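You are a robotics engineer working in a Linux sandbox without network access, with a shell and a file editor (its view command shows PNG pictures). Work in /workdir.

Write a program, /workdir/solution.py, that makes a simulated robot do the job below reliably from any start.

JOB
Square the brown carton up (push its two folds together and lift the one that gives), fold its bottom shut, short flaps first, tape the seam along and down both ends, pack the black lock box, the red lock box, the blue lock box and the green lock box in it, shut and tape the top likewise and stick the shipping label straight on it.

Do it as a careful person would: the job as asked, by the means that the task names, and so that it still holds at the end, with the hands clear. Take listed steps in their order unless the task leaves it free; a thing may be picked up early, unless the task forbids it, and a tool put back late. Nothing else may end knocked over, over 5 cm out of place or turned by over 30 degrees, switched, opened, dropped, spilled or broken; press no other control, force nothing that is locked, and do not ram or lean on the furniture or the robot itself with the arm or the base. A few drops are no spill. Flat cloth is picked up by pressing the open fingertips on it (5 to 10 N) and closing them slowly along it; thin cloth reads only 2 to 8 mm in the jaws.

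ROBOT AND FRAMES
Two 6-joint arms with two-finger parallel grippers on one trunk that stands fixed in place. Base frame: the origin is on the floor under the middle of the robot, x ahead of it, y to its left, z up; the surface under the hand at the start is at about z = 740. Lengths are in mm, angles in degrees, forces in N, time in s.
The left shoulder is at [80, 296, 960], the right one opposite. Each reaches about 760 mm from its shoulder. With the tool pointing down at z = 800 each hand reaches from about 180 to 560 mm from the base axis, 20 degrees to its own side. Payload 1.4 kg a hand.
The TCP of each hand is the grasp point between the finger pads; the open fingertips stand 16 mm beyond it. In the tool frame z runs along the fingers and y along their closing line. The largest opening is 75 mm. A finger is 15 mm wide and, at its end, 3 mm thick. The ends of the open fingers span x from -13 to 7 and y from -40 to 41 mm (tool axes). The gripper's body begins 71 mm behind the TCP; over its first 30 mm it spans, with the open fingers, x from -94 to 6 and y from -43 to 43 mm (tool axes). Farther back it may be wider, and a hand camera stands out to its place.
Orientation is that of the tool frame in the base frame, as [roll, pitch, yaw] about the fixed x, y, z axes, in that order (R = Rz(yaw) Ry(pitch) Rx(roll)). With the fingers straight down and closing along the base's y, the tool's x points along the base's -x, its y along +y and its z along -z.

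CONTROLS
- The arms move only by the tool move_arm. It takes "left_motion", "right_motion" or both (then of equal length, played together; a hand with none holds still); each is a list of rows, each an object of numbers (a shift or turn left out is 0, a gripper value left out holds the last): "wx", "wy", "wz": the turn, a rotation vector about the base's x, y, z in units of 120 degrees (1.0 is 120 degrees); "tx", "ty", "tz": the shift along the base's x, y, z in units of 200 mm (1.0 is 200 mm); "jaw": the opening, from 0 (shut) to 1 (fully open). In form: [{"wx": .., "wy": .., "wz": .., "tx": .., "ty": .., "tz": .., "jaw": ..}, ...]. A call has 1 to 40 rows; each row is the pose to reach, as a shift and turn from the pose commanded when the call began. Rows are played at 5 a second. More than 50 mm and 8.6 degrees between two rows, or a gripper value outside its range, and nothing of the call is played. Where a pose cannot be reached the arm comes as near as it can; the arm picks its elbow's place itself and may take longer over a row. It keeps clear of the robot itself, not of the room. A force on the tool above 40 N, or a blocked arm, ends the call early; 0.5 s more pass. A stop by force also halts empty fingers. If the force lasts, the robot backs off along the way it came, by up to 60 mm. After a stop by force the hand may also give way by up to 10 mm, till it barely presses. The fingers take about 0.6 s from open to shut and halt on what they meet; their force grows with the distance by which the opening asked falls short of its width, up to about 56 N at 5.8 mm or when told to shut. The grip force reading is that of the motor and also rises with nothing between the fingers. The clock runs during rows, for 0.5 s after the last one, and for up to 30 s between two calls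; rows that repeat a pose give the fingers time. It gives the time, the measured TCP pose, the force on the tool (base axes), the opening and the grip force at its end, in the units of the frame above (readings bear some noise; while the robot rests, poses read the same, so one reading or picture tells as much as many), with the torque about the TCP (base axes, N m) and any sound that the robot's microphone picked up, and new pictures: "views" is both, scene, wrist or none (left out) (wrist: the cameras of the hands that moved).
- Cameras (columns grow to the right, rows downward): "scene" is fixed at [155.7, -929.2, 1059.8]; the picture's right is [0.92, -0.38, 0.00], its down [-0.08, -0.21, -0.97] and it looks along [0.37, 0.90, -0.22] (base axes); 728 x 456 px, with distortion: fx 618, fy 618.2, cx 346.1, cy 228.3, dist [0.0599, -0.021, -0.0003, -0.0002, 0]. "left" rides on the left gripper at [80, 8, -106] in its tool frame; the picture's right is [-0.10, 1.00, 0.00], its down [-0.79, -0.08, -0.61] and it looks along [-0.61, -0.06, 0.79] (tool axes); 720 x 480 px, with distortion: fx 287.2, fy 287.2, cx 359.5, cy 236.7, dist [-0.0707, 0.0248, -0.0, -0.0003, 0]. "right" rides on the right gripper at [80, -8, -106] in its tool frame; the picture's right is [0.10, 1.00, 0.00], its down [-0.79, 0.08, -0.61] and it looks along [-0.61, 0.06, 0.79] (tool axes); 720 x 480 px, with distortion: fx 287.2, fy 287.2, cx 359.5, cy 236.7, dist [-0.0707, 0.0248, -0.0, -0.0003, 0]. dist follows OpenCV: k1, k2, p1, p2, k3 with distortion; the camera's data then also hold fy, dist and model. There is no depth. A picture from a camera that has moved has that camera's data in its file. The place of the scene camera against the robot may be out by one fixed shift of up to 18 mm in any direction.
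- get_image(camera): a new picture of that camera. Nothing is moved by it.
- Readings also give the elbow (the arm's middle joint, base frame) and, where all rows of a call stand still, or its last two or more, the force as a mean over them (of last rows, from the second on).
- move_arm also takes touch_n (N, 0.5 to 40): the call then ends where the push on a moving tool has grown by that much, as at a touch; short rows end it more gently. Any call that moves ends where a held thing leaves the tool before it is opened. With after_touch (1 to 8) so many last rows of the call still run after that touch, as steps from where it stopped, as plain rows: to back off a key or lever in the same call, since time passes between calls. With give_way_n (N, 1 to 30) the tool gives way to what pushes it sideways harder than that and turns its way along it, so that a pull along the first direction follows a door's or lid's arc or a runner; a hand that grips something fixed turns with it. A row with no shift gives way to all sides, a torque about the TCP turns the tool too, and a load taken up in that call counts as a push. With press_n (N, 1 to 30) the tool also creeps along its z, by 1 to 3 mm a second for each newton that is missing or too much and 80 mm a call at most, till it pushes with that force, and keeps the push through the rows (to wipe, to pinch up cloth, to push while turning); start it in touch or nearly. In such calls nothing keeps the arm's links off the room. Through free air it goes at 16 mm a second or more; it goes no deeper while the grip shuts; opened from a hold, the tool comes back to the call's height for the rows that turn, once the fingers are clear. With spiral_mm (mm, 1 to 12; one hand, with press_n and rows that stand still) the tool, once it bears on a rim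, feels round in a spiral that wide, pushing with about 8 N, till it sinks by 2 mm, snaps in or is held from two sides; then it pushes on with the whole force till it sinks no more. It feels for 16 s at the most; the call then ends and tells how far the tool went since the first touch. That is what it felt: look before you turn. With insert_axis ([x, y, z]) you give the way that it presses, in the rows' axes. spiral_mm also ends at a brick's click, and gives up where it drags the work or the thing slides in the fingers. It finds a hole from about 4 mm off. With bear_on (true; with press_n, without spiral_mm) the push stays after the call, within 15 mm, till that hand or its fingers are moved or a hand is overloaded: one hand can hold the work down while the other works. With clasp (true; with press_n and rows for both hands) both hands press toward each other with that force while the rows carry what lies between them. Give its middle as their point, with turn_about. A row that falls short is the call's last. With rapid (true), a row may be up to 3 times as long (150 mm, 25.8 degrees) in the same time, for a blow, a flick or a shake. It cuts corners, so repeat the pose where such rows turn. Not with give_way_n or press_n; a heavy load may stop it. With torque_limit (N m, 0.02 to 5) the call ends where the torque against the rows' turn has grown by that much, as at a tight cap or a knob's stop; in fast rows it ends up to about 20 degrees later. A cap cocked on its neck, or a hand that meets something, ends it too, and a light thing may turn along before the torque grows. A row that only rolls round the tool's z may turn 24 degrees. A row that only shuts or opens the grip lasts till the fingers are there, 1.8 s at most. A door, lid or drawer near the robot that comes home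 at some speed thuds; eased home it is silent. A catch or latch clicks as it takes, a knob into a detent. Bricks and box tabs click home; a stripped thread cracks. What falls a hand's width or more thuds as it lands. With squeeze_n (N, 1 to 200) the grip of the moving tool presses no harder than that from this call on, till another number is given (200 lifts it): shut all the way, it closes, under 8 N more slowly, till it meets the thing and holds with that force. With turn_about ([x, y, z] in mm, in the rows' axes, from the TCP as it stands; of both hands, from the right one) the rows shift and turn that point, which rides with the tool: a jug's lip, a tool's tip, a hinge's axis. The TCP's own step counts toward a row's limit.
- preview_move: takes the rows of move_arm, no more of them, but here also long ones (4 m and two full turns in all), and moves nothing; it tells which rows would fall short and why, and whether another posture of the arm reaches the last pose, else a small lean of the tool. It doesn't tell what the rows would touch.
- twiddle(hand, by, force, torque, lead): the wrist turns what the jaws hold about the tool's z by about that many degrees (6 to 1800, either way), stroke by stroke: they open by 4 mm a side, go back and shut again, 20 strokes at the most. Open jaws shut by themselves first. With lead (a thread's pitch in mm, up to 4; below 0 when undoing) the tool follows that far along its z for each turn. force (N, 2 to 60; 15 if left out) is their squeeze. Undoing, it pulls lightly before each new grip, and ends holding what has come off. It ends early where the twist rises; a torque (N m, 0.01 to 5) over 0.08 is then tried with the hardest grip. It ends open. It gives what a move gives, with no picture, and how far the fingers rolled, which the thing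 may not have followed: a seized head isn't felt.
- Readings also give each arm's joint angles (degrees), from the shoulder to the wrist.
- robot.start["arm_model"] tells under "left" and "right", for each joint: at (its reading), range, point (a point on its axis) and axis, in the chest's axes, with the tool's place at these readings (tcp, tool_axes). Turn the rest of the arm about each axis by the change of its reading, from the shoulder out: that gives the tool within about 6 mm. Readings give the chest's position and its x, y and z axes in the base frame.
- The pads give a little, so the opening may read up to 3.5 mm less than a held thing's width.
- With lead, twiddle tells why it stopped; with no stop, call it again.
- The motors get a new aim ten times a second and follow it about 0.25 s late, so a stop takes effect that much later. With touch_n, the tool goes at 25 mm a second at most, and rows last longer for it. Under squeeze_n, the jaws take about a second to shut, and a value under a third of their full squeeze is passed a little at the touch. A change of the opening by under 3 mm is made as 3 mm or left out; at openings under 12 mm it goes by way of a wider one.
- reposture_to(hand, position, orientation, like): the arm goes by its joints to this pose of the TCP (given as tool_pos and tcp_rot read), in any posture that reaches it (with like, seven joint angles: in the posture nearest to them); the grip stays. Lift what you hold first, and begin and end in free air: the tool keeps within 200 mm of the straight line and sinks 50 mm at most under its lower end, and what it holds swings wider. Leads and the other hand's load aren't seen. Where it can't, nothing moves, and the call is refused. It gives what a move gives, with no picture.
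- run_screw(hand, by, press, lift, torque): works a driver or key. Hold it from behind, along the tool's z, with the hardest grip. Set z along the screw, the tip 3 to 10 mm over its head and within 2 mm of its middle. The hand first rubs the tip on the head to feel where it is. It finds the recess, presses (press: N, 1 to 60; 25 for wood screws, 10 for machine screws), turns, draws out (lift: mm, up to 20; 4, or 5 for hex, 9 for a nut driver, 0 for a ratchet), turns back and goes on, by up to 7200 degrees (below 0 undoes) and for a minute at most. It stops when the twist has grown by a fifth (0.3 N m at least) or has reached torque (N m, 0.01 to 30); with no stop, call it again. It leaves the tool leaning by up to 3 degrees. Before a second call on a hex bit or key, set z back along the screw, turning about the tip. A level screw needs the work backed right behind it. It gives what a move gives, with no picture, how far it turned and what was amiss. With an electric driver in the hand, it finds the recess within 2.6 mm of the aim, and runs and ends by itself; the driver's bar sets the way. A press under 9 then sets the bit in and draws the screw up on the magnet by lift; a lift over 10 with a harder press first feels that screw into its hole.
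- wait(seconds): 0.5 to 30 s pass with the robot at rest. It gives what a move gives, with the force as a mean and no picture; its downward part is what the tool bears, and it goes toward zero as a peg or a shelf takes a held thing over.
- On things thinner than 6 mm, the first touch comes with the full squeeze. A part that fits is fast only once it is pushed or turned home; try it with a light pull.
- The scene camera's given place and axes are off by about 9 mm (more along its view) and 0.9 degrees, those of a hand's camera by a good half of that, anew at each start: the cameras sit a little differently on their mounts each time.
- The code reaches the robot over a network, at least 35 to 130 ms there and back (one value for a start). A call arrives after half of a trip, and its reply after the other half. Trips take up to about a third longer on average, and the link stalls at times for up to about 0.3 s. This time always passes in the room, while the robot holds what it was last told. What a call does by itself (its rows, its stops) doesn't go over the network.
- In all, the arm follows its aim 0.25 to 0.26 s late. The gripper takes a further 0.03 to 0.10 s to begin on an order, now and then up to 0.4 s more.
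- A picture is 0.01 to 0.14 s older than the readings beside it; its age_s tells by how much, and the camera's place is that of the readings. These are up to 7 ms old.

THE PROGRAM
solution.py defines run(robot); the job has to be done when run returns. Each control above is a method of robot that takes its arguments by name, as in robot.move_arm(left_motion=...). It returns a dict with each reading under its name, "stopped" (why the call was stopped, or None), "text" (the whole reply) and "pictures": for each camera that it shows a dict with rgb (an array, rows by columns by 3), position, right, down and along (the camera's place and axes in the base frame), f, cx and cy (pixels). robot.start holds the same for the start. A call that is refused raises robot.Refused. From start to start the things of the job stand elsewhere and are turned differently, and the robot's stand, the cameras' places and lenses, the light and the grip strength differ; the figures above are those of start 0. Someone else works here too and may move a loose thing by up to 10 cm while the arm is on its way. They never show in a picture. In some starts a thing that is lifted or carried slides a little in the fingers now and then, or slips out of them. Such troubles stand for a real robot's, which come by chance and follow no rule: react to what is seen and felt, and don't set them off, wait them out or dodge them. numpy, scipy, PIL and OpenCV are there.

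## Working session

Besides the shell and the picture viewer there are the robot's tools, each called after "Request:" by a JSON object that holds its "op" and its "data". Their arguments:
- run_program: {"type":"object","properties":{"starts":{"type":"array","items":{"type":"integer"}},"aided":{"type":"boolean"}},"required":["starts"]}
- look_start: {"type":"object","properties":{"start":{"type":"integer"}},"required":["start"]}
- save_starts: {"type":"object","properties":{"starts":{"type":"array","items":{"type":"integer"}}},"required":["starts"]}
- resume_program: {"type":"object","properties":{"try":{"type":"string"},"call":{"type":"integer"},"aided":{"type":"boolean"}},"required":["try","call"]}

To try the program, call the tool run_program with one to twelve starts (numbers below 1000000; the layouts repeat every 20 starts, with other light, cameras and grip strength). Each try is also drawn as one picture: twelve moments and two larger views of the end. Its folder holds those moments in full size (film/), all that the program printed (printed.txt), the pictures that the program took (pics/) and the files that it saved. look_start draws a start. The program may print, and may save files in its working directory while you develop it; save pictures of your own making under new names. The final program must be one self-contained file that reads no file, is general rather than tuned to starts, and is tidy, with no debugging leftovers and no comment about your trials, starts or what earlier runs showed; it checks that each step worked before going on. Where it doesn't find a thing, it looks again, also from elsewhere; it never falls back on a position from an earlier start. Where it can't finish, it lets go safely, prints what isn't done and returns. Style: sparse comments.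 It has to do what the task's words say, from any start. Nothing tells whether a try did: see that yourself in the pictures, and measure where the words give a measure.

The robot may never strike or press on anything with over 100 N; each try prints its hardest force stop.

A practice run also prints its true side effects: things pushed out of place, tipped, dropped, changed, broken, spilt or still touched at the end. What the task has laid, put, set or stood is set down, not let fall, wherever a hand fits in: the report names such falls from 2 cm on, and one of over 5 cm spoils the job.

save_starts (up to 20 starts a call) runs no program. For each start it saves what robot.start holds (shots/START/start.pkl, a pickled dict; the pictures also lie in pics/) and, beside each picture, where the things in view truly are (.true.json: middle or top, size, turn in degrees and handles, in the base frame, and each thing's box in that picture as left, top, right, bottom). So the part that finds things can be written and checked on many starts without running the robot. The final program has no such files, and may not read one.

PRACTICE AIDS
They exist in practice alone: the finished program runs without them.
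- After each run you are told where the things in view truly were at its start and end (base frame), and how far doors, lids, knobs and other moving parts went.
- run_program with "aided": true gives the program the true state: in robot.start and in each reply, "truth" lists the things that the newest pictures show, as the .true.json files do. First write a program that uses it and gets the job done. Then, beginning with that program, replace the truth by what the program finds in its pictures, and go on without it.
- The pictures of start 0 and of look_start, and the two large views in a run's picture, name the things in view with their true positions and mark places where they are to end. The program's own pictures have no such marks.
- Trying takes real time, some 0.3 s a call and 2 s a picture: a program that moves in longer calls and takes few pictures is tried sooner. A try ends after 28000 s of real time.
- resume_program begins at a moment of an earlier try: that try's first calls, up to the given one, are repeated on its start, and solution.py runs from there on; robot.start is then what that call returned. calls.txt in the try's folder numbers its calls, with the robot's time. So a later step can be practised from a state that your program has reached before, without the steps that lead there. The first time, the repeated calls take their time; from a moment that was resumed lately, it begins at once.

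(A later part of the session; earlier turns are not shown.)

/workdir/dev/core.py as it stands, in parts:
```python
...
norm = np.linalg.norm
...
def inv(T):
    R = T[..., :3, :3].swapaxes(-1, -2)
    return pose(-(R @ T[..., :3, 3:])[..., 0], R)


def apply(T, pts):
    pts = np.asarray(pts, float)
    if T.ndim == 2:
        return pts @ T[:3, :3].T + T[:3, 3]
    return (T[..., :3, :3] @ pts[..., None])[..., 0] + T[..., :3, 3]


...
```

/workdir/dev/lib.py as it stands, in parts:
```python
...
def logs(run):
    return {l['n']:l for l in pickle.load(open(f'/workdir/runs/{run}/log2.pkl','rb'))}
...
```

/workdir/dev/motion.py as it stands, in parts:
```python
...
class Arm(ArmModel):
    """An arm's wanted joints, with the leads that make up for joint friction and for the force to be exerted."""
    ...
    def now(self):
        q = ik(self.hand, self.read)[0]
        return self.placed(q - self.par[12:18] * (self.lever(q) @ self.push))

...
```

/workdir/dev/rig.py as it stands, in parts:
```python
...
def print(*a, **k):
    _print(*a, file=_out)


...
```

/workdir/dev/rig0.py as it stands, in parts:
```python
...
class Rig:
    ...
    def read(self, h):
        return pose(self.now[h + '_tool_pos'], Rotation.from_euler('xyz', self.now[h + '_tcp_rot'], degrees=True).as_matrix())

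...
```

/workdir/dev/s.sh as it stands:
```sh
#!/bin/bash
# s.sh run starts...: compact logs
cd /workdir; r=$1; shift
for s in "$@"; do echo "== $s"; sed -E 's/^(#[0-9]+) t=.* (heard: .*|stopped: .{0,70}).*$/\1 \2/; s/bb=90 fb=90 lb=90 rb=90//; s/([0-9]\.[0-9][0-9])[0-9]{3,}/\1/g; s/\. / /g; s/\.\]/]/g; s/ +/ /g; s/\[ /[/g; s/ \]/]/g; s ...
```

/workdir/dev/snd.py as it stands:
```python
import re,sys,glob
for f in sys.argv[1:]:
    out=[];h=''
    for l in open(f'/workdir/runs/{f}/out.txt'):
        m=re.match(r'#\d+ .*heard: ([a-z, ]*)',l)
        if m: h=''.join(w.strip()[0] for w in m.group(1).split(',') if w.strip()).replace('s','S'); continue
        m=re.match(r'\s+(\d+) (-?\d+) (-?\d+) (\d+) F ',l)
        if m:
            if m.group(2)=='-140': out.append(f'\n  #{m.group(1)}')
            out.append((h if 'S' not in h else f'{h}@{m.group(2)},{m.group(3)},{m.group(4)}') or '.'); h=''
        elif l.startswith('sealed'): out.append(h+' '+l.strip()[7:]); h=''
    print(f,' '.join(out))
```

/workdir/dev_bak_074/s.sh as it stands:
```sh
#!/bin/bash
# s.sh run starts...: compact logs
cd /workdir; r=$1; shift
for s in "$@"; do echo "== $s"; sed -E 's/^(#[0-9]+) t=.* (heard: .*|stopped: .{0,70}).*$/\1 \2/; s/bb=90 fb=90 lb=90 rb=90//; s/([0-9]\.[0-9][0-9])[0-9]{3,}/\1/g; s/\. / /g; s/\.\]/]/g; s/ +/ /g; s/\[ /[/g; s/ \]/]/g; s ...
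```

View /workdir/v/m.png

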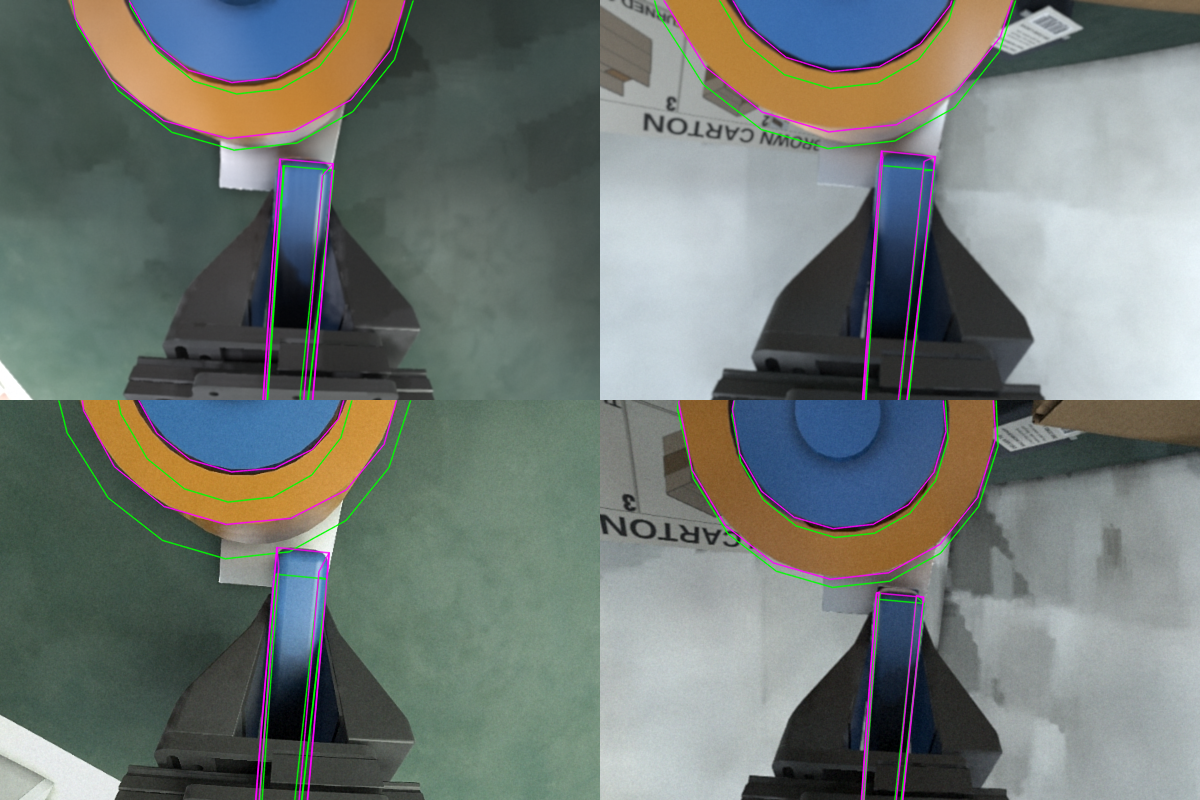

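```bash
cd /workdir; cat > /tmp/t.py <<'E'
exec(open('/workdir/dev/lib.py').read())
import glob
for d in sorted(glob.glob('/workdir/runs/07[5-8]_start*')+glob.glob('/workdir/runs/081_start*')):
    run=os.path.basename(d)
    if not os.path.exists(d+'/log2.pkl'): continue
    L=logs(run); seq=[]; out=[]
    for n in sorted(L):
        l=L[n]; m=l['memo']
        t={t['name']:t for t in l['reply'].get('truth',[])}.get('blue tape gun')
        if m.get('carrying')=='gun' and t and l['reply']['right_gripper_width']>15:
            arm=Arm('right',np.eye(4)); arm.__dict__.update(l['arms']['right'])
            if not seq: g0=m['grip']
            F=arm.now@inv(g0)
            seq.append((n,apply(inv(F),apply(m['gauge'],t['centre'])),t['tilt'],np.degrees(np.arccos(F[2,2]))))
        elif m.get('carrying')!='gun' and seq:
            P=np.array([s[1] for s in seq]); dj=norm(np.diff(P,axis=0),axis=1)
            lev=[s for s in seq if s[3]<15]
            if len(seq)>3 and (norm(P[-1]-P[0])>5.5 or abs(lev[-1][2]-lev[-1][3])>3.5):
                k=dj.argmax()
                out.append(f'  {seq[0][0]}-{seq[-1][0]} d={P[-1]-P[0]} jump@{seq[k+1][0]} {P[k+1]-P[k]} tilt {[(s[2],round(s[3])) for s in lev[-2:]]}')
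            else: out.append('')
            seq=[]
    if any(out): print(run,len(out),*[o+'\n' for o in out if o],end='')
E
python3 /tmp/t.py | sed -E 's/ +/ /g; s/\[ /[/g' | cut -c1-150
```

```text
077_start206 5 182-222 d=[9.8 0.6 -1.8] jump@221 [11.1 3.2 -0.8] tilt [(2, 0), (9, 10)]
 474-511 d=[6.9 0.2 -3.6] jump@510 [7.6 2.5 -3.5] tilt [(2, 0), (1, 1)]
081_start229 4 344-384 d=[5.3 1. -4.3] jump@383 [7.2 3. -2.7] tilt [(4, 0), (2, 1)]
081_start234 7 132-172 d=[8.4 0.2 -2.4] jump@171 [9.8 2.4 -5.2] tilt [(2, 1), (12, 14)]
081_start235 4 115-156 d=[8.4 0.9 -3.4] jump@154 [10.3 1.7 -3. ] tilt [(2, 0), (1, 2)]
081_start237 4 344-384 d=[5. -0.1 -6.4] jump@383 [6.1 0.9 -9.2] tilt [(4, 1), (3, 2)]
081_start239 6 384-425 d=[1.9 0.5 -5.7] jump@424 [0.7 0.3 -6.4] tilt [(2, 0), (8, 10)]
```

```bash
cd /workdir; cat > dev/trk.py <<'E'
# trk.py run thing first last: true place of a thing and the hand, call by call
import sys; exec(open('/workdir/dev/lib.py').read())
run,name,a,b=sys.argv[1],sys.argv[2],int(sys.argv[3]),int(sys.argv[4]); h=sys.argv[5] if len(sys.argv)>5 else 'right'
L=logs(run); last=None
for n in range(a,b+1):
    r=L[n]['reply']; t=[(t['centre'],t['yaw'],t['tilt']) for t in r.get('truth',[]) if name in t['name']][:1]
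    s=f"{np.round(r[h+'_tool_pos']).astype(int)} w{r[h+'_gripper_width']:.0f} {t} {r.get('heard') or ''} {(r.get('stopped') or '')[:60]}".replace('.0','')
    if s!=last: print(n,r['time'],s)
    last=s
E
echo 233; python3 dev/trk.py 081_start233 "tape gun" 144 160; echo 239; python3 dev/trk.py 081_start239 "tape gun" 173 184;  echo 234; python3 dev/trk.py 081_start234 "tape gun" 532 546; python3 dev/snd.py 081_start233 081_start239
```

```text
233
144 352.9 [ 279   62 1013] w22 [([290, 36, 991], -48, 90)] snap 
145 354.7 [ 273   69 1014] w22 [([288, 41, 992], -48, 90)]  
146 356.4 [ 282   62 1132] w22 [([291, 42, 1102], -47, 90)]  
147 358.1 [ 283   62 1132] w22 [([292, 42, 1103], -46, 90)]  
148 365.5 [ 496 -524  977] w0 [([514, -544, 767], 148, 176)]  stopped in row 25 (right hand): the held thing left the tool
149 366.9 [ 500 -524  981] w0 [([513, -545, 767], 147, 176)]  
150 367.9 [ 499 -524  980] w0 [([513, -545, 767], 147, 176)]  
151 369.0 [ 499 -524  980] w0 [([512, -547, 767], 147, 175)]  
152 370.1 [ 499 -524  980] w0 [([512, -547, 767], 147, 174)]  
153 372.1 [ 498 -524  980] w0 [([512, -548, 767], 147, 174)]  
154 373.3 [ 488 -519  999] w0 [([512, -548, 767], 147, 174)]  
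155 375.0 [ 486 -520 1074] w0 []  
156 379.9 [ 271 -171 1082] w0 []  
157 386.8 [ 450 -513  946] w0 [([511, -553, 767], 147, 175)]  
158 389.6 [ 445 -467  998] w0 [([512, -553, 767], 146, 176)]  
159 393.1 [ 342 -540  998] w0 [([510, -555, 767], 146, 175)]  
160 394.9 [ 342 -540  998] w0 [([510, -556, 768], 146, 174)]  
239
173 417.4 [ 261  -33 1148] w22 [([285, -64, 1105], -38, 91)]  
175 428.7 [  84 -567  829] w22 [([139, -544, 821], 1, 12)]  
176 430.6 [  56 -558  817] w0 [([102, -577, 769], -17, 0)]  stopped in row 4 (right hand): the held thing left the tool;
177 432.1 [  64 -560  826] w0 [([102, -577, 769], -17, 0)]  
178 433.1 [  57 -558  818] w0 [([102, -577, 769], -17, 0)]  
180 435.4 [  58 -558  818] w0 [([102, -577, 769], -17, 0)]  
182 438.6 [  50 -554  845] w0 [([102, -577, 769], -17, 0)]  
183 440.4 [  51 -554  915] w0 [([102, -577, 769], -17, 0)]  
184 447.3 [ 360 -186 1012] w0 []  
234
532 1271.4 [ 498 -565  765] w50 [([513, -517, 769], 50, 0)]  
533 1273.2 [ 498 -565  765] w22 [([515, -517, 769], 49, 0)]  
534 1274.8 [ 499 -562  791] w22 [([515, -515, 793], 49, 1)]  
535 1279.0 [ 539 -513  979] w0 []  stopped in row 10 (right hand): the held thing left the tool
536 1280.4 [ 542 -508  987] w0 []  
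537 1281.4 [ 541 -513  983] w0 []  
538 1282.6 [ 541 -512  983] w0 []  
541 1287.1 [ 532 -512 1005] w0 []  
542 1288.9 [ 530 -511 1074] w0 []  
543 1292.0 [ 293 -218 1033] w0 []  
544 1297.4 [ 484 -474  949] w0 [([451, -670, 767], 99, 176)]  
545 1300.1 [ 468 -428 1002] w0 []  
546 1303.7 [ 376 -516 1001] w0 []  
081_start233 
  #111 . . . . r . r . . . . r . r r r r rr r r . . . . r . r . . S@126,-62,36 .
081_start239 
  #138 . . . . r r r . . . . r r r r r r rr r rr . . . . r r . r . S@126,-62,36 . 
  #197 . . . . r r r . . . r . r r r r r r r r . . . . r . r r . S@126,-62,36 .  True True 
  #386 . . r . rSr@-125,-45,0 r r . . . r . r r r r r r r r . . . . r r . rSr@125,-62,47 . S@126,-62,36 .  True True
```

View /workdir/runs/081_start233/film/11_531s.png

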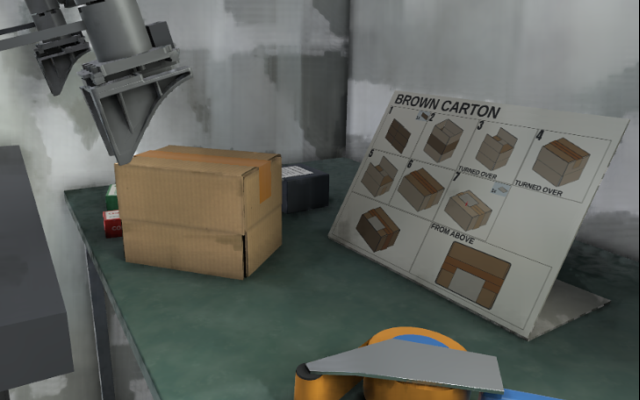

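```bash
cd /workdir; T=3000 W=150 dev/s.sh 081 231 | grep -v "in hand\|^ box\| close\|^square" | sed -n '4,46p'; echo; python3 dev/trk.py 081_start237 "lock box" 238 240; grep -h "MOVED 2[34].*lock\|found 24.*lock" runs/081_start237/out.txt | cut -c1-120 | head -4; grep -h "out of reach" runs/081_start{227,239,231}/out.txt | sed -E 's/ t=[0-9.]+ \([0-9]+\)//; s/ F \[[^]]*\]//g; s/hand out of reach, approached as far as the arm can//; s/ +/ /g' | cut -c1-230
```

```text
STEP 1 making room 17 80.6 25
work [410 -115 39] 87.39 116.99
move black left 28.66 0 [585 240 0]
 found 19 black [431.3 19.4 5] [(1.0, 260)] err [0.7 -0.5 -0.2] 
 found 27 black [588.9 241.5 -0.1] [(0.93, 241)] err [9.2 -0 -0.3] 
move blue right 27.79 0 [610 -185 -140]
 found 29 blue [521.4 -84.8 128.4] [(1.0, 260)] err [0.4 0.9 0.1] 
#32 stopped: stopped in row 6 (right hand): the held thing left the tool; the comma
Trouble with making room: stopped in row 6 (right hand): the held thing left the tool; the commanded pose is now the measured one
TROUBLE at 32
 found 40 blue [530.2 -85.4 125.9] [(0.57, 149), (1.0, 260)] err [11.2 -1.7 -0.3] 
STEP 1 making room 41 135.4 28
work [410 -115 39] 87.39 116.99
move blue right 27.70 0 [610 -185 -140]
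 found 42 blue [519 -82.6 125.8] [(1.0, 260)] err [-0 1.1 -0.4] 
 MOVED 48 blue [-6 -1 -12] 0 0
 found 50 blue [608.9 -191.1 -140.7] [(1.0, 260)] err [0.5 -0.8 0.1] 
STEP 2 squaring the carton up 50 155.8 29
clear []
 found 51 flat [377.7 -213.8 -53.4] [(0.88, 1758)] err [0.2 -1.6 0.4] 
drag [377.7 -213.8 -53.4] [466.2 -49.4 -23.4] right 15.0 100 0 0 -75
 MOVED 57 flat [88 117 0] -27 0
 MOVED 57 blue [34 15 0] -3 0
 MOVED 59 flat [38 18 0] -19 0
 MOVED 59 blue [2 -9 0] 9 0
Trouble with squaring the carton up: the flat carton cannot be found
TROUBLE at 64
STEP 2 squaring the carton up 70 203.0 32
move blue right 27.66 0 [260 -360 80]
 found 71 blue [644 -182.1 -134.5] [(1.0, 260)] err [-0.4 2.1 0.3] 
move blue right 26.45 0 [260 -335 -120]
 found 73 blue [643.3 -182.2 -134.5] [(1.0, 260)] err [-1.1 2 0.2] 
 found 81 blue [252.2 -347.7 -119.6] [(0.62, 160), (1.0, 260)] err [-0.9 0.1 0.2] 
move red left 30.0 0 [510 140 160]
 found 83 red [535.2 107.1 78.2] [(1.0, 260)] err [4 -1.3 -0] 
 found 91 red [512.8 141.9 159.9] [(0.96, 249)] err [7.7 -0.4 -0.3] 
 found 92 flat [507.6 57.8 -10.6] [(0.2, 239), (0.65, 903), (0.66, 901), (0.47, 722), (0.65, 891)] err None 
move red left 17.77 8 [260 -185 100]
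 found 94 red [505.2 139.8 159.7] [(1.0, 260)] err [0.1 -2.5 -0.6] 
 found 102 red [266.6 -199.8 97.7] [(0.81, 210)] err [4.1 -8 -0.6] 6
move green left -16.47 -24 [360 -310 -60]
 found 104 green [700.7 41.5 33.1] [(1.0, 260)] err [-0.8 -2.6 -0.1] 
 aside right 107 [232.1 -360.8 990]

238 603.2 [647 -82 814] w62 [([347, -133, 765], 128, 0)]  
239 607.7 [427 127 856] w27 [([347, -133, 765], 128, 0)]  stopped in row 10 (right hand): the held thing left the tool
240 609.1 [428 131 860] w0 [([347, -133, 765], 128, 0)]  
   MOVED 230 red lock box [-35. -31.   0.] -1 0
  found 249 blue lock box [487.4 124.4  99.6] [(0.81, 210)] err [  8.   -6.6 -11.4] 22
#175 | r [ 502.8 -540.3 752.5] err [ 0.9 -5.1 7.8] w 49.9 right : row 1 (row 1: the arm can't take that pose from this posture; short by 0.0 mm and 3.0 degrees)
#267 | l [436.2 -74.4 923.3] err [ 1. 1.8 15.3] w 35.9 | r [334.1 -21.4 841.2] err [ 3. -13.2 -106.8] w 21.8 right : row 2 (row 2: the arm would meet the other arm; short by 21.0 mm and 4.0 degrees)
#270 | l [ 443.6 -65. 1012.2] err [ 0.3 1.5 -12.7] w 35.9 | r [341.4 -17.9 853. ] err [ 7.3 3.5 11.8] w 21.8 left : row 8 (row 8: the arm would meet the other arm; short by 9.0 mm and 2.0 degrees)
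#278 | r [ 501. -555.5 827.4] err [ 6.8 1.7 20.1] w 49.9 right : row 4 (row 4: joint 4 at its end (1 is at the shoulder); short by 6.0 mm and 1.0 degrees)
#280 | l [ 372.9 99.2 1112.8] err [-0. -4.5 -3.5] w 35.9 | r [ 501.4 -556. 827.7] err [ 0.4 -0.5 0.3] w 49.9 left : row 2 (row 2: joint 4 at its end (1 is at the shoulder); short by 7.0 mm and 0.0 degrees)
#304 | r [ 503.7 -542.2 751.5] err [-5.2 -8.5 15.3] w 49.9 right : row 1 (row 1: the arm can't take that pose from this posture; short by 0.0 mm and 4.0 degrees)
#438 | r [ 55.9 -516.2 750.2] err [ 3.3 -12.2 2.6] w 49.8 right : row 1 (row 1: the arm can't take that pose from this posture; short by 0.0 mm and 3.0 degrees)
#454 | r [ 38.5 -482.2 740.4] err [-4. 14.3 -0.9] w 21.8 right : row 1 (row 1: the arm would meet the robot's body; short by 9.0 mm and 2.0 degrees)
#112 | l [ 353. -303.2 770.7] err [ 2.6 -9.7 13.5] w 74.6 left : row 1 (row 1: the arm is stretched; short by 0.0 mm and 3.0 degrees)
```

View /workdir/runs/081_start231/film.png

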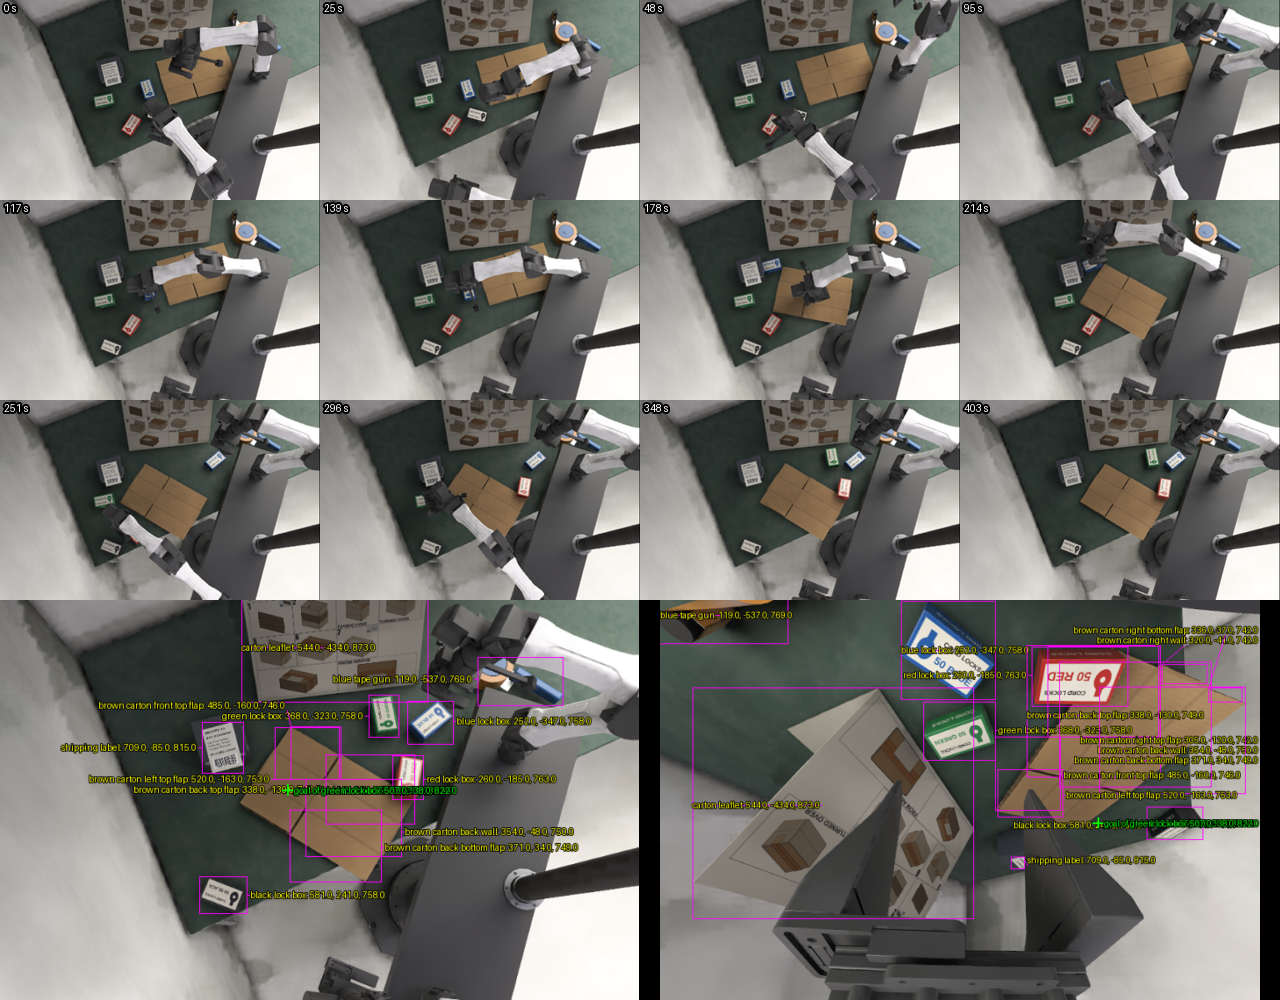

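```bash
cd /workdir; ls dev; wc -l dev/*.py | tail -40; cat dev/build.sh dev/final.sh
```

```text
bound.pkl
boxes.py
build.sh
bx.py
cal0.pkl
cal1.pkl
cal11.pkl
camerr.py
chk.py
chk2.py
core.py
core_old.py
dr.sh
dry.py
e1.py
e10.py
e11.py
e12.py
e13.py
e14.py
e15.py
e16.py
e17.py
e18.py
e19.py
e2.py
e20.py
e21.py
e22.py
e23.py
e24.py
e25.py
e26.py
e27.py
e28.py
e29.py
e3.py
e30.py
e31.py
e32.py
e33.py
e4.py
e40.py
e41.py
e42.py
e43.py
e44.py
e45.py
e46.py
e5.py
e50.py
e51.py
e52.py
e6.py
e7.py
e8.py
e9.py
e_cal.py
ed.py
final.sh
find.py
fit1.py
fold.py
fold_old.py
fr.py
gun.py
job.py
job_clasp_old.py
kin0.py
kp.py
label.py
lag.py
last.sh
lay.py
layouts.pkl
lg.py
lib.py
main.py
mont.py
motion.py
motion_old.py
o.sh
ov.py
p1.py
pack.py
pick_cal.py
pv.py
pv2.py
pv3.py
r1.py
r2.py
r3.py
r4.py
r5.py
r6.py
r7.py
rig.py
rig0.py
s.sh
scan.py
sfm.py
show.sh
sight.py
snd.py
space.py
t_ik.py
t_sp.py
t_sp2.py
t_sv.py
trk.py
vision.py
    34 dev/job_clasp_old.py
    19 dev/kin0.py
    15 dev/kp.py
   149 dev/label.py
    16 dev/lag.py
    24 dev/lay.py
     9 dev/lg.py
    83 dev/lib.py
    84 dev/main.py
    21 dev/mont.py
   342 dev/motion.py
   167 dev/motion_old.py
    18 dev/ov.py
    19 dev/p1.py
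   149 dev/pack.py
    11 dev/pick_cal.py
    13 dev/pv.py
    27 dev/pv2.py
    28 dev/pv3.py
    15 dev/r1.py
    22 dev/r2.py
    22 dev/r3.py
     9 dev/r4.py
    10 dev/r5.py
    23 dev/r6.py
    24 dev/r7.py
   198 dev/rig.py
   170 dev/rig0.py
    36 dev/scan.py
    84 dev/sfm.py
   208 dev/sight.py
    12 dev/snd.py
    50 dev/space.py
    23 dev/t_ik.py
    14 dev/t_sp.py
    22 dev/t_sp2.py
     9 dev/t_sv.py
     9 dev/trk.py
   210 dev/vision.py
  5188 total
#!/bin/bash
cd /workdir/dev; cat core.py vision.py sight.py space.py motion.py find.py boxes.py job.py gun.py fold.py pack.py label.py main.py rig.py "$@" > ../solution.py; python3 -m py_compile ../solution.py
#!/bin/bash
cd /workdir/dev
{ cat <<'H'
"""Squares up a flat carton, folds and tapes its bottom, packs four lock boxes, shuts and tapes the top and labels it."""
H
cat core.py vision.py sight.py space.py motion.py find.py boxes.py job.py gun.py fold.py pack.py label.py main.py | grep -v '# dev$'
cat <<'T'


def run(robot):
    Packer(robot).work_through()
T
} > ../solution.py
python3 -m py_compile ../solution.py && wc ../solution.py
```

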